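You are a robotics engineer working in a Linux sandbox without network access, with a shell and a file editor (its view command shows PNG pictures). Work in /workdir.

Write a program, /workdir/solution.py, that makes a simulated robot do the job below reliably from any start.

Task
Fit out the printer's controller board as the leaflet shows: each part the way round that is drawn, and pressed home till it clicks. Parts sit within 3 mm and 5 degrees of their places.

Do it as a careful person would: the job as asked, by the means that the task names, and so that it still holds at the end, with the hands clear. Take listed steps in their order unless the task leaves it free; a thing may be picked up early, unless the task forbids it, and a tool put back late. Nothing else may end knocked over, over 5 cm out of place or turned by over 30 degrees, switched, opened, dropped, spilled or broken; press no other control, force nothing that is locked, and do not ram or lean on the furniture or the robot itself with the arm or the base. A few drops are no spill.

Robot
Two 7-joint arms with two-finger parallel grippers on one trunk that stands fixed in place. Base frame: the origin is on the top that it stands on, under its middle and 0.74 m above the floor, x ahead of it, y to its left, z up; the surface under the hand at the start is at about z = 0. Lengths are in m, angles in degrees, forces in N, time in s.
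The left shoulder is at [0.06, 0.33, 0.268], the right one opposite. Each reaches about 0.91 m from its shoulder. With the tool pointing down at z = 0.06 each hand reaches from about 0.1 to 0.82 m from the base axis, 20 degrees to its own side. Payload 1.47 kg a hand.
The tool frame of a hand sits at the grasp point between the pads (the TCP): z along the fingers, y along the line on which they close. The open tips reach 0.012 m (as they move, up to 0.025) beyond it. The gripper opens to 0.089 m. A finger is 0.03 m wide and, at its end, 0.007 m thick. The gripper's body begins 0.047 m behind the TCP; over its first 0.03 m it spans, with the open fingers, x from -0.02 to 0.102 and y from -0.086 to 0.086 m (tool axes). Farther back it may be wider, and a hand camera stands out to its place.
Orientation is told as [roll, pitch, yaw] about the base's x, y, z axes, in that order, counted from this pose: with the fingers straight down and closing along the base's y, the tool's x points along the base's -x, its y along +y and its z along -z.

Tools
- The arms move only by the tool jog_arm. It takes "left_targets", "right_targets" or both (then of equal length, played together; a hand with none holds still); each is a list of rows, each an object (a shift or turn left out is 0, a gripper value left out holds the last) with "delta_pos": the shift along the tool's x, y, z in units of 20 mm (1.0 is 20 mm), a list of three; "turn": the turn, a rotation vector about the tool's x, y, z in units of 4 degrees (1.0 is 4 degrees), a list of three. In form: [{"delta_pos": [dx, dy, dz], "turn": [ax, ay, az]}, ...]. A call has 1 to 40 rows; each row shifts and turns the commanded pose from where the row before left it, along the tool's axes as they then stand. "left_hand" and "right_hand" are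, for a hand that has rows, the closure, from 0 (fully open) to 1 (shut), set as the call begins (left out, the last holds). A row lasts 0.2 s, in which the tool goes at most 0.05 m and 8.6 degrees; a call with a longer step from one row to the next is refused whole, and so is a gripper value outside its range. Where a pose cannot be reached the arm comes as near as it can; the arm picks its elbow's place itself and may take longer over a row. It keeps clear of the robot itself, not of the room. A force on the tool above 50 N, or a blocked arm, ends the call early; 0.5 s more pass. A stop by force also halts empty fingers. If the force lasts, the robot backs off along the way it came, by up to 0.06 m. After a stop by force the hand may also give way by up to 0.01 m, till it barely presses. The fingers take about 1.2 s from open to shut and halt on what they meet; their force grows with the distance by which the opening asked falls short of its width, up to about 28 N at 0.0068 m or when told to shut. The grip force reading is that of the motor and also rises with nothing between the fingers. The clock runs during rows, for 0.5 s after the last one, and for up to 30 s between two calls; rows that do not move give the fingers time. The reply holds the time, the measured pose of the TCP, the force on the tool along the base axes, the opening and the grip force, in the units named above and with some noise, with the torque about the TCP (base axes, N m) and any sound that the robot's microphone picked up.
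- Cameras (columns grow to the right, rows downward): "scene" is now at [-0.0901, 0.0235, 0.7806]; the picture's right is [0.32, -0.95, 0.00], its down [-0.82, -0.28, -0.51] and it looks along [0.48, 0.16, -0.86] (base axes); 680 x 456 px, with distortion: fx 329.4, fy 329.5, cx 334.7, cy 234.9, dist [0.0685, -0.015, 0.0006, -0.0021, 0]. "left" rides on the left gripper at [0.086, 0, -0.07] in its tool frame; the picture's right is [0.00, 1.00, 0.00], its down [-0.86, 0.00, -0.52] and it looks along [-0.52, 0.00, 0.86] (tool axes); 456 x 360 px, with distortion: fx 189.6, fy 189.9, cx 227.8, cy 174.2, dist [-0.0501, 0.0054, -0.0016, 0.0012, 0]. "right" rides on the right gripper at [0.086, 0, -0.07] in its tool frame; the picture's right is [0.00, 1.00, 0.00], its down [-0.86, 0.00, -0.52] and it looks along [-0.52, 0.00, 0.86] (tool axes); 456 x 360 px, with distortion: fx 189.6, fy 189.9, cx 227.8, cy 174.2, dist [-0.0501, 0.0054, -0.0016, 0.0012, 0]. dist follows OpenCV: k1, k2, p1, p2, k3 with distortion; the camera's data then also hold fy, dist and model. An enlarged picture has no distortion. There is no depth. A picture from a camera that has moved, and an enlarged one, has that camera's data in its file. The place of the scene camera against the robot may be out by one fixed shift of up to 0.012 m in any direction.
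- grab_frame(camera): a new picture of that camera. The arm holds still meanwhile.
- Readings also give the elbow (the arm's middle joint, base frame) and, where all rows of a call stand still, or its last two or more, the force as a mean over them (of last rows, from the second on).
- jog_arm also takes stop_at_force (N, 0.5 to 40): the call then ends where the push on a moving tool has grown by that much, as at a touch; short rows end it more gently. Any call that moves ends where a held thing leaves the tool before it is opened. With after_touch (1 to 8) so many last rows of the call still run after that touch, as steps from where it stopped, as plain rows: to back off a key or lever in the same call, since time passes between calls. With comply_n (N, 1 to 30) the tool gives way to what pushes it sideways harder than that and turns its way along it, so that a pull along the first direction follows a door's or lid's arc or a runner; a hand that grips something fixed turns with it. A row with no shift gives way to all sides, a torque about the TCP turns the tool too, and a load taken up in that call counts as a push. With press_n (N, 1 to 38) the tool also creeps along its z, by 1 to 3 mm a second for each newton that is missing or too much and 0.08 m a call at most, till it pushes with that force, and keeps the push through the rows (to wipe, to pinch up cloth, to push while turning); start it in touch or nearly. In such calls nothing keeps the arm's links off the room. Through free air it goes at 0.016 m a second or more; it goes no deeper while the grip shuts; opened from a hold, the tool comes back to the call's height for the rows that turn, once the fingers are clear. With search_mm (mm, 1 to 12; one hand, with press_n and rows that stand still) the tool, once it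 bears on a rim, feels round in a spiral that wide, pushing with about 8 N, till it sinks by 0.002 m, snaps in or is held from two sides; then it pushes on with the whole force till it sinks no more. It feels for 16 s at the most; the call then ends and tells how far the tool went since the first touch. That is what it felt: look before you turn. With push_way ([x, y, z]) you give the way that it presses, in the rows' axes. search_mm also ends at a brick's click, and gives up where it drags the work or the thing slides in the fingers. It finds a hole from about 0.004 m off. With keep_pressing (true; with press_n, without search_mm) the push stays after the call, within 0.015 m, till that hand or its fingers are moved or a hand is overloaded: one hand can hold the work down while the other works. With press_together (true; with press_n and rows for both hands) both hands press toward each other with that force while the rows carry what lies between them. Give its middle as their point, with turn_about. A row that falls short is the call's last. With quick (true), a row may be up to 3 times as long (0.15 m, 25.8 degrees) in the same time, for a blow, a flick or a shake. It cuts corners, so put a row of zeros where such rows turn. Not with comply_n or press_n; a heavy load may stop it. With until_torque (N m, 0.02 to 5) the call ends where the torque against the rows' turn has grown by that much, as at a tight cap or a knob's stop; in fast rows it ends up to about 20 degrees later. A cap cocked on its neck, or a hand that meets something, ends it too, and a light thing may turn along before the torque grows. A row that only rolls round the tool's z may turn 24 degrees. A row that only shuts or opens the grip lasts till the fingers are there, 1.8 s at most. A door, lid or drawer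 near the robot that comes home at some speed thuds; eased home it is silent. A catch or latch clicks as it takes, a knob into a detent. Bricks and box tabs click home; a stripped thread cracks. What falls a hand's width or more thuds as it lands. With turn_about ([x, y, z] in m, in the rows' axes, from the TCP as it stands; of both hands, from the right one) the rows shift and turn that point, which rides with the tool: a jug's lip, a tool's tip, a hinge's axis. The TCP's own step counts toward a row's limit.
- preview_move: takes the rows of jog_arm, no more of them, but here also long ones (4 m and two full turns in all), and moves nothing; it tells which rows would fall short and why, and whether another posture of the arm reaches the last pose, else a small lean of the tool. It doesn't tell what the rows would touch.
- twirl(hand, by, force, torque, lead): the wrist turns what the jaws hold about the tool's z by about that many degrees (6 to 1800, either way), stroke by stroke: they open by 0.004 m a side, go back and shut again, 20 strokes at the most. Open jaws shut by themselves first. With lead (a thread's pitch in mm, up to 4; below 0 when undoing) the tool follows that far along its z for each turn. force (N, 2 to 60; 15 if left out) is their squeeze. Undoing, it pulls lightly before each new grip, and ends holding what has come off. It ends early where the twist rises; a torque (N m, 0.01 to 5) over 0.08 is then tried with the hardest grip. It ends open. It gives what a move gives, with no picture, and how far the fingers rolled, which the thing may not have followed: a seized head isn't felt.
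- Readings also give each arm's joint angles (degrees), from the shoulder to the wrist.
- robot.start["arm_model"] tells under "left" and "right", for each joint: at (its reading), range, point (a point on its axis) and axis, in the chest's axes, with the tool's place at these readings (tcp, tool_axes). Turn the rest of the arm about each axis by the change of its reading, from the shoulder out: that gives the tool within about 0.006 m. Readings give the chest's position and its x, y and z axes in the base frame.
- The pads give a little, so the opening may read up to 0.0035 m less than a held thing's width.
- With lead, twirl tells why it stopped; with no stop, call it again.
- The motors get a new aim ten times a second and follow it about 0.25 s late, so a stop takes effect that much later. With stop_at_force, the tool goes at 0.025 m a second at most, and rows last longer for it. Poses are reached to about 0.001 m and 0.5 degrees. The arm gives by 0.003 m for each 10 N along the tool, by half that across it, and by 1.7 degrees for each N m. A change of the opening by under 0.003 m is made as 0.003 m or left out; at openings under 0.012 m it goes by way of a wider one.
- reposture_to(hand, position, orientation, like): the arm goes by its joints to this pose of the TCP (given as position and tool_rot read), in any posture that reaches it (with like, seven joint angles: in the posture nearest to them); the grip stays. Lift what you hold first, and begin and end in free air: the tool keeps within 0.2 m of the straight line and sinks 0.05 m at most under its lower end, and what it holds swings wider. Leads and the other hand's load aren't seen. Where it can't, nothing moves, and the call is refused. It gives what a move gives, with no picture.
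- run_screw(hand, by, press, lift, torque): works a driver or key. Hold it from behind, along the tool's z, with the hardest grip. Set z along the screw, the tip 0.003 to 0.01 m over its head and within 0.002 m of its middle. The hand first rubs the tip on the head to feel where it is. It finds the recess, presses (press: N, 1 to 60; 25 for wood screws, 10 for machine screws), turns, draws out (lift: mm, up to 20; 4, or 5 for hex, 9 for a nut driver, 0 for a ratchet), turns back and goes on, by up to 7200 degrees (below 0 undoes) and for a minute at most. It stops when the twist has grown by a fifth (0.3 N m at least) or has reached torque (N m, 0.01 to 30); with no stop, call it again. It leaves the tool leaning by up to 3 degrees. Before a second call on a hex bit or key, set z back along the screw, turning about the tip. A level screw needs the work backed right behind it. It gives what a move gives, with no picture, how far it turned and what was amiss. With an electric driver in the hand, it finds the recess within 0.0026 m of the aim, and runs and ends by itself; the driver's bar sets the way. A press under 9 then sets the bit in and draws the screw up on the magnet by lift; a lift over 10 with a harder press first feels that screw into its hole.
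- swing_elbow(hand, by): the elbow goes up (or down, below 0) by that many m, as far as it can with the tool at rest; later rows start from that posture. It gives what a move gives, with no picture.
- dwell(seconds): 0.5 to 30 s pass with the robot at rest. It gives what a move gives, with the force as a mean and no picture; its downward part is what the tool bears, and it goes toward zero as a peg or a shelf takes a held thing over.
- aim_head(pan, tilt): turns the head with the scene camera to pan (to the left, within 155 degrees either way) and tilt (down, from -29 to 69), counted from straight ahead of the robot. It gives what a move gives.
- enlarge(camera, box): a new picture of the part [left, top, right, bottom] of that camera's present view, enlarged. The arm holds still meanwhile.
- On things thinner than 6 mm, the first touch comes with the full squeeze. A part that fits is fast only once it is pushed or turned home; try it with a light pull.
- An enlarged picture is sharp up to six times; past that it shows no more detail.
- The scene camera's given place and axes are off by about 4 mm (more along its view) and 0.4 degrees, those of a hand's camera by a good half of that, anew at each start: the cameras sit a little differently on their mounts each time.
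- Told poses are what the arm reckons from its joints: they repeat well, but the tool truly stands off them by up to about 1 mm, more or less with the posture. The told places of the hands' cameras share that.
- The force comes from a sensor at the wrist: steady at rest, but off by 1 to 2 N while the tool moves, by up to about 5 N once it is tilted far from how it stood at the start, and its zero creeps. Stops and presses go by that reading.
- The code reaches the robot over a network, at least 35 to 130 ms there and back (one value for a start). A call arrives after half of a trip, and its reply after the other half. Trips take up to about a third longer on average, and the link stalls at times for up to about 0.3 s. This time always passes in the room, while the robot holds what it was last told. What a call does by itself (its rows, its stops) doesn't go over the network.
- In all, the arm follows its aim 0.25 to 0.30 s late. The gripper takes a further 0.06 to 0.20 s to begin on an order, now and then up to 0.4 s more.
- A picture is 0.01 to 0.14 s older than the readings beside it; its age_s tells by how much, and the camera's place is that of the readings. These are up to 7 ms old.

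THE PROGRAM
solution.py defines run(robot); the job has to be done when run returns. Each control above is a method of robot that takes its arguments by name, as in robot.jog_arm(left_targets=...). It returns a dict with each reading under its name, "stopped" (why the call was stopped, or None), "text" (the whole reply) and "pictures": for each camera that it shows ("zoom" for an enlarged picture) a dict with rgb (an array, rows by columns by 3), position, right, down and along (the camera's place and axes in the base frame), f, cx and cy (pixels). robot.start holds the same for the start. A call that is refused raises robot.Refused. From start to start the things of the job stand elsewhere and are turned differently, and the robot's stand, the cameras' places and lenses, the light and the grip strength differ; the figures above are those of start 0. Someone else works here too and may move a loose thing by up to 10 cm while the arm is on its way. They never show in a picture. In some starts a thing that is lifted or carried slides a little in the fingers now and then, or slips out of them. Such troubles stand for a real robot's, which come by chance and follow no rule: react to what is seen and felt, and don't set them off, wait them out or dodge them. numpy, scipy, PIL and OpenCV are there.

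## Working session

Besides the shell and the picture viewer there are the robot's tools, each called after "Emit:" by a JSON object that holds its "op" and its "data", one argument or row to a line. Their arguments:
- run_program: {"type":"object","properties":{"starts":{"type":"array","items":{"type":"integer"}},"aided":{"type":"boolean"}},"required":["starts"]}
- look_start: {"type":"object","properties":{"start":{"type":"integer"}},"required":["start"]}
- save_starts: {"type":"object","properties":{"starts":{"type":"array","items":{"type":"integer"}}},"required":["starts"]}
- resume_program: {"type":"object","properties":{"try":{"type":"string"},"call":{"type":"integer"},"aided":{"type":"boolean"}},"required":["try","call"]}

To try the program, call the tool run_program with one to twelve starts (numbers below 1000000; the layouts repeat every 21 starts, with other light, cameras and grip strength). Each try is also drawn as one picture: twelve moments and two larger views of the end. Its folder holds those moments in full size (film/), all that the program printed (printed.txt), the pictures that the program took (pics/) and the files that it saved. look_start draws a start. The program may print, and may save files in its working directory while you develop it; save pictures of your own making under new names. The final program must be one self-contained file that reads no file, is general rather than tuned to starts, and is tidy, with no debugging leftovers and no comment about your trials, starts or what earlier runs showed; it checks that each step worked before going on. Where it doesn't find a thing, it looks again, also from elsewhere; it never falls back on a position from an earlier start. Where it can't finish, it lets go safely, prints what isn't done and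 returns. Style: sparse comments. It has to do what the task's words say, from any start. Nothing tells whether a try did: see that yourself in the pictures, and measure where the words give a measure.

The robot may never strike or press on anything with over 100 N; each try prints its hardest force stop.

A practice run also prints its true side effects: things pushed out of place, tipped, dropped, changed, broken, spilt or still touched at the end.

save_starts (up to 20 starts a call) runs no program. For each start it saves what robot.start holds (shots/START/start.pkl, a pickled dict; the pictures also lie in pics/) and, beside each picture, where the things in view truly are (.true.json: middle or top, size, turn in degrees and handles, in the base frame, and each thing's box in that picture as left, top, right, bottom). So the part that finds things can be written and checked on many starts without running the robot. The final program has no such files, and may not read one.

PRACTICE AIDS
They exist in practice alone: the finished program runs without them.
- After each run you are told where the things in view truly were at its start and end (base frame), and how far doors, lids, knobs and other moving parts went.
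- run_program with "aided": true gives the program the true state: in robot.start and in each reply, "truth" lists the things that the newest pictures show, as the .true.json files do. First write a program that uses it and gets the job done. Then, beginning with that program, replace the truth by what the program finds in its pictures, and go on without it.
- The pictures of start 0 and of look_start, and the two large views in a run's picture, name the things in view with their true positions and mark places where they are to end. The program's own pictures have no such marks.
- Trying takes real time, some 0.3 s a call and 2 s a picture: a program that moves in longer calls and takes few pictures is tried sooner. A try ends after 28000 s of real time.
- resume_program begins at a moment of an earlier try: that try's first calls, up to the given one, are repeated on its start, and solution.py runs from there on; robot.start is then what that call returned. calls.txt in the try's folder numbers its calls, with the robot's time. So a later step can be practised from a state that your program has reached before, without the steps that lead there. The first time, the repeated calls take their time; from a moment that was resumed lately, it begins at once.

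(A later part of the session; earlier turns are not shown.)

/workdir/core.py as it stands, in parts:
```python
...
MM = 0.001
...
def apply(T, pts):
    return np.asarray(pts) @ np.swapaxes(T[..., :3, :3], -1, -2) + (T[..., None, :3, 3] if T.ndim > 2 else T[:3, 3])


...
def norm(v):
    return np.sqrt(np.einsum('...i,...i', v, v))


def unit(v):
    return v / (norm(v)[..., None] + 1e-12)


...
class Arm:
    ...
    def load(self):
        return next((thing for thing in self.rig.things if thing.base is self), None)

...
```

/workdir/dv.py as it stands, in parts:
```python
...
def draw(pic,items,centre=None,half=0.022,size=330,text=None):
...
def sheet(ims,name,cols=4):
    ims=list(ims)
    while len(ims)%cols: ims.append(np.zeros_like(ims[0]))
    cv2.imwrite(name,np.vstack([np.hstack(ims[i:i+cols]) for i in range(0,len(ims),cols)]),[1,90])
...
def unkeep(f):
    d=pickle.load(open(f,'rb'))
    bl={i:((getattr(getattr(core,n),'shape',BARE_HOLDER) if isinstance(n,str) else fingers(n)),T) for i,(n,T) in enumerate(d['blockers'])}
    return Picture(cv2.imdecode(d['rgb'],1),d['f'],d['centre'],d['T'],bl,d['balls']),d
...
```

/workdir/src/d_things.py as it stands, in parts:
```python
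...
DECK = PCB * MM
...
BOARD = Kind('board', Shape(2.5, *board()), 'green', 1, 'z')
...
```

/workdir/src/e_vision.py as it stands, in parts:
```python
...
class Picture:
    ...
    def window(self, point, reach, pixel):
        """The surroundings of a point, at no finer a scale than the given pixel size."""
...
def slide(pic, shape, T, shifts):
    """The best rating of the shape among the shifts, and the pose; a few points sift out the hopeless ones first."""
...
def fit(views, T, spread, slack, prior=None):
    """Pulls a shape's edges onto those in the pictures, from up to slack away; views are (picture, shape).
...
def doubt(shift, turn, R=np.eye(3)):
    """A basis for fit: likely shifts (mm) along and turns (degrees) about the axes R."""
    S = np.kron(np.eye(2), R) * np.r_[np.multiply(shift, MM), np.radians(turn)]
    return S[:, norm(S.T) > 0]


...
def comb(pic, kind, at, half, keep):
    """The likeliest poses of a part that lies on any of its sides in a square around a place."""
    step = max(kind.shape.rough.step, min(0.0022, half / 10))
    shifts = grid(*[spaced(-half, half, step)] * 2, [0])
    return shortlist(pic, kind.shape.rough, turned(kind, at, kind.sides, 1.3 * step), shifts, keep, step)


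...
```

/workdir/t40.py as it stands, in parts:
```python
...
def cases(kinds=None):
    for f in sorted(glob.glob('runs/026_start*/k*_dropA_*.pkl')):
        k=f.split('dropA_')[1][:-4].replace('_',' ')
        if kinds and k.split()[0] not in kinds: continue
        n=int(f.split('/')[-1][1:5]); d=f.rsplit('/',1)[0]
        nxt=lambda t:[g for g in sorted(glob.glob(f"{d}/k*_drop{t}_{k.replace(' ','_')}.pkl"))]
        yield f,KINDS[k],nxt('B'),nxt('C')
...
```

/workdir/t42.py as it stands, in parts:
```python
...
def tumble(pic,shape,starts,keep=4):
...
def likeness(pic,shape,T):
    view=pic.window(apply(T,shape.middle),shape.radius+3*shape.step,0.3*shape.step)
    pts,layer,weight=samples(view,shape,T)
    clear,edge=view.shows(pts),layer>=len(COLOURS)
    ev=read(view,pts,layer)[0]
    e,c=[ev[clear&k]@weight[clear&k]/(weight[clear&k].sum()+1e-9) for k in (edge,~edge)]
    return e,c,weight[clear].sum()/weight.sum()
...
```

View /workdir/tmp/b.jpg

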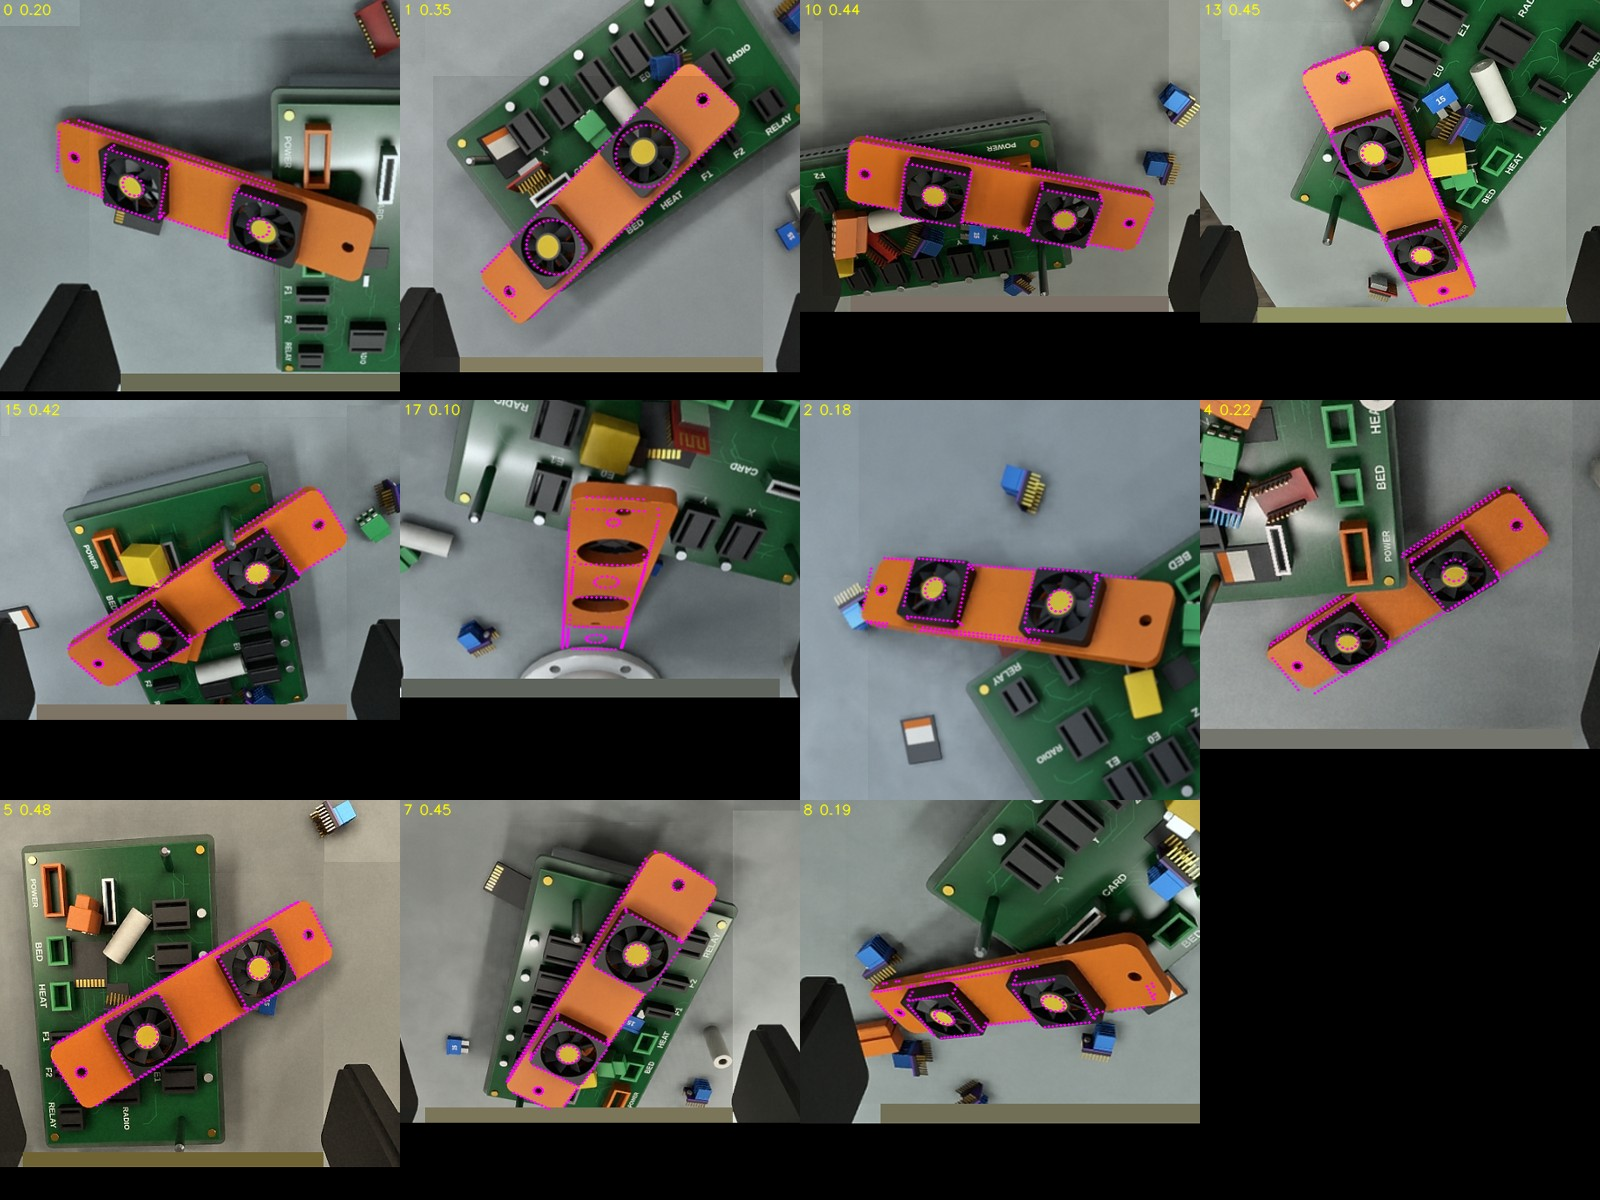

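```bash
cd /workdir && cat > t44.py <<'E'
from t42 import cases,fixboard,known
from dv import *
import sys
def gauge(pics,kind,at):
    shape,finds=kind.shape,[]
    for pic,other in (pics,pics[::-1]):
        for T in tumble(pic,shape,comb(pic,kind,at,0.012,6)):
            mid=apply(T,shape.middle); ray=unit(mid-pic.eye)
            T=slide(other.window(mid,shape.radius+0.02,0.75*shape.step),shape,T,np.arange(-0.03,0.03,0.001)[:,None]*ray)[1]
            views=[(p.window(apply(T,shape.middle),shape.radius+0.005,0.25*shape.step),shape) for p in pics]
            for slack in (1.5,0.7): T,found=fit(views,T,doubt((3,3,3),(8,8,8)),slack*MM)
            finds.append((sum(likeness(p,kind,T) for p in pics)/2,found,T))
    return max(finds,key=lambda f:f[0])
if __name__=='__main__':
  ims=[]
  for f,kind,B,C in cases(sys.argv[2:]):
    if not (B and C): continue
    (a,d),(b,_)=unkeep(B[0]),unkeep(C[0]); c=d['c']
    t=time.time()
    tag=f'{f.split("/")[1][9:]}_{kind.name.split()[0]}'
    board=pickle.load(open(f'tmp/sus_{tag}.pkl','rb'))[0] if os.path.exists(f'tmp/sus_{tag}.pkl') else d['board']
    for p in (a,b): p.blockers={k:(s,board if s is BOARD.shape else T) for k,(s,T) in p.blockers.items()}
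    m,found,T=gauge([a,b],kind,c*(1,1,0)+(DECK*Z if c[2]>DECK else 0))
    pickle.dump((board,T,m),open(f'tmp/g_{tag}.pkl','wb'))
    tr=min(d['mine'],key=lambda t:norm(np.array(t['centre'])-c))
    print(tag,'%.2f %.2f'%(m,found),np.round((apply(T,kind.shape.middle)-c)*1000),'tilt',round(np.degrees(np.arccos(T[2,2]))),tr['tilt'],'%.0fs'%(time.time()-t),flush=True)
    ims+=[draw(p,[(kind.shape,T)],c,0.027,215,tag[:9]+' %.2f'%m) for p in (a,b)]
  sheet(ims,sys.argv[1],8)
E
(OMP_NUM_THREADS=1 python t44.py tmp/a.jpg radio driver > tmp/o1.txt 2>&1 & OMP_NUM_THREADS=1 python t44.py tmp/b.jpg pillar card > tmp/o2.txt 2>&1; wait); cat tmp/o1.txt tmp/o2.txt | paste - -
```

```text
0_driver 0.25 0.63 [ 1. -0. -1.] tilt 180 180 6s	0_radio 0.16 0.69 [ 1.  0. -2.] tilt 164 180 6s
1_radio 0.12 0.55 [ 2.  0. -0.] tilt 159 167 5s	1_driver 0.36 0.89 [ 2. -0.  1.] tilt 79 79 6s
10_radio 0.14 0.71 [ 2.  1. -2.] tilt 170 180 7s	10_driver 0.31 0.97 [-0. -0. -2.] tilt 95 93 6s
13_driver 0.34 0.96 [-0.  0. -2.] tilt 93 93 6s	15_driver 0.28 0.90 [ 1. -1.  1.] tilt 93 93 7s
15_radio 0.15 0.62 [-0.  2.  2.] tilt 107 107 6s	17_radio 0.05 0.32 [ -2.   3. -19.] tilt 102 62 5s
2_driver 0.19 0.47 [-0. -1.  1.] tilt 88 91 5s	2_radio 0.20 0.66 [ 1.  0. -2.] tilt 167 167 6s
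3_driver 0.34 0.89 [1. 0. 1.] tilt 93 93 6s	3_radio 0.16 0.58 [-1. -0. -0.] tilt 106 107 6s
4_driver 0.31 0.52 [1. 1. 1.] tilt 90 91 5s	4_radio 0.25 0.63 [ 0.  1. -5.] tilt 176 180 6s
5_driver 0.36 0.96 [ 1.  1. -0.] tilt 93 93 5s	7_radio 0.11 0.46 [ 0.  2. -3.] tilt 170 144 6s
7_driver 0.19 0.86 [-0. -0. -1.] tilt 92 93 6s	8_driver 0.30 0.92 [ 0. -0. -2.] tilt 94 93 6s
8_radio 0.04 0.30 [ 3. -6. -5.] tilt 112 48 5s	0_card 0.06 0.52 [ 1. -1.  1.] tilt 91 90 4s
0_pillar 0.43 0.93 [-0.  0. -0.] tilt 43 42 5s	1_card 0.03 0.26 [  2. -11.  -7.] tilt 103 90 4s
1_pillar 0.20 0.82 [ 1. -0. -4.] tilt 59 58 5s	10_pillar 0.10 0.53 [1. 1. 1.] tilt 2 90 4s
10_card 0.42 0.88 [ 0. -0. -2.] tilt 87 90 3s	13_pillar 0.16 0.91 [ 0.  1. -1.] tilt 91 90 4s
13_card 0.19 0.38 [-1. -1.  4.] tilt 110 90 4s	15_pillar 0.15 0.91 [ 0. -0. -1.] tilt 91 90 6s
15_card 0.25 0.53 [ 2. -1. -1.] tilt 91 90 4s	17_card 0.35 0.99 [-0. -0. -0.] tilt 90 90 4s
17_pillar 0.25 0.85 [-0.  0. -1.] tilt 75 106 4s	2_card 0.21 0.57 [ 0.  1. -1.] tilt 90 90 3s
2_pillar 0.15 0.75 [-0.  1. -2.] tilt 91 90 4s	3_pillar 0.22 0.83 [-0. -0.  0.] tilt 90 90 4s
4_card 0.33 0.71 [ 1.  3. -1.] tilt 91 90 4s	4_pillar 0.52 0.94 [-0.  0. -2.] tilt 0 0 4s
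5_card 0.19 0.62 [-0.  0. -2.] tilt 96 90 3s	5_pillar 0.25 0.91 [ 1.  1. -1.] tilt 89 90 3s
8_card 0.23 0.48 [-1.  1. -9.] tilt 72 90 3s	8_pillar 0.19 0.83 [2. 0. 4.] tilt 90 90 4s
```

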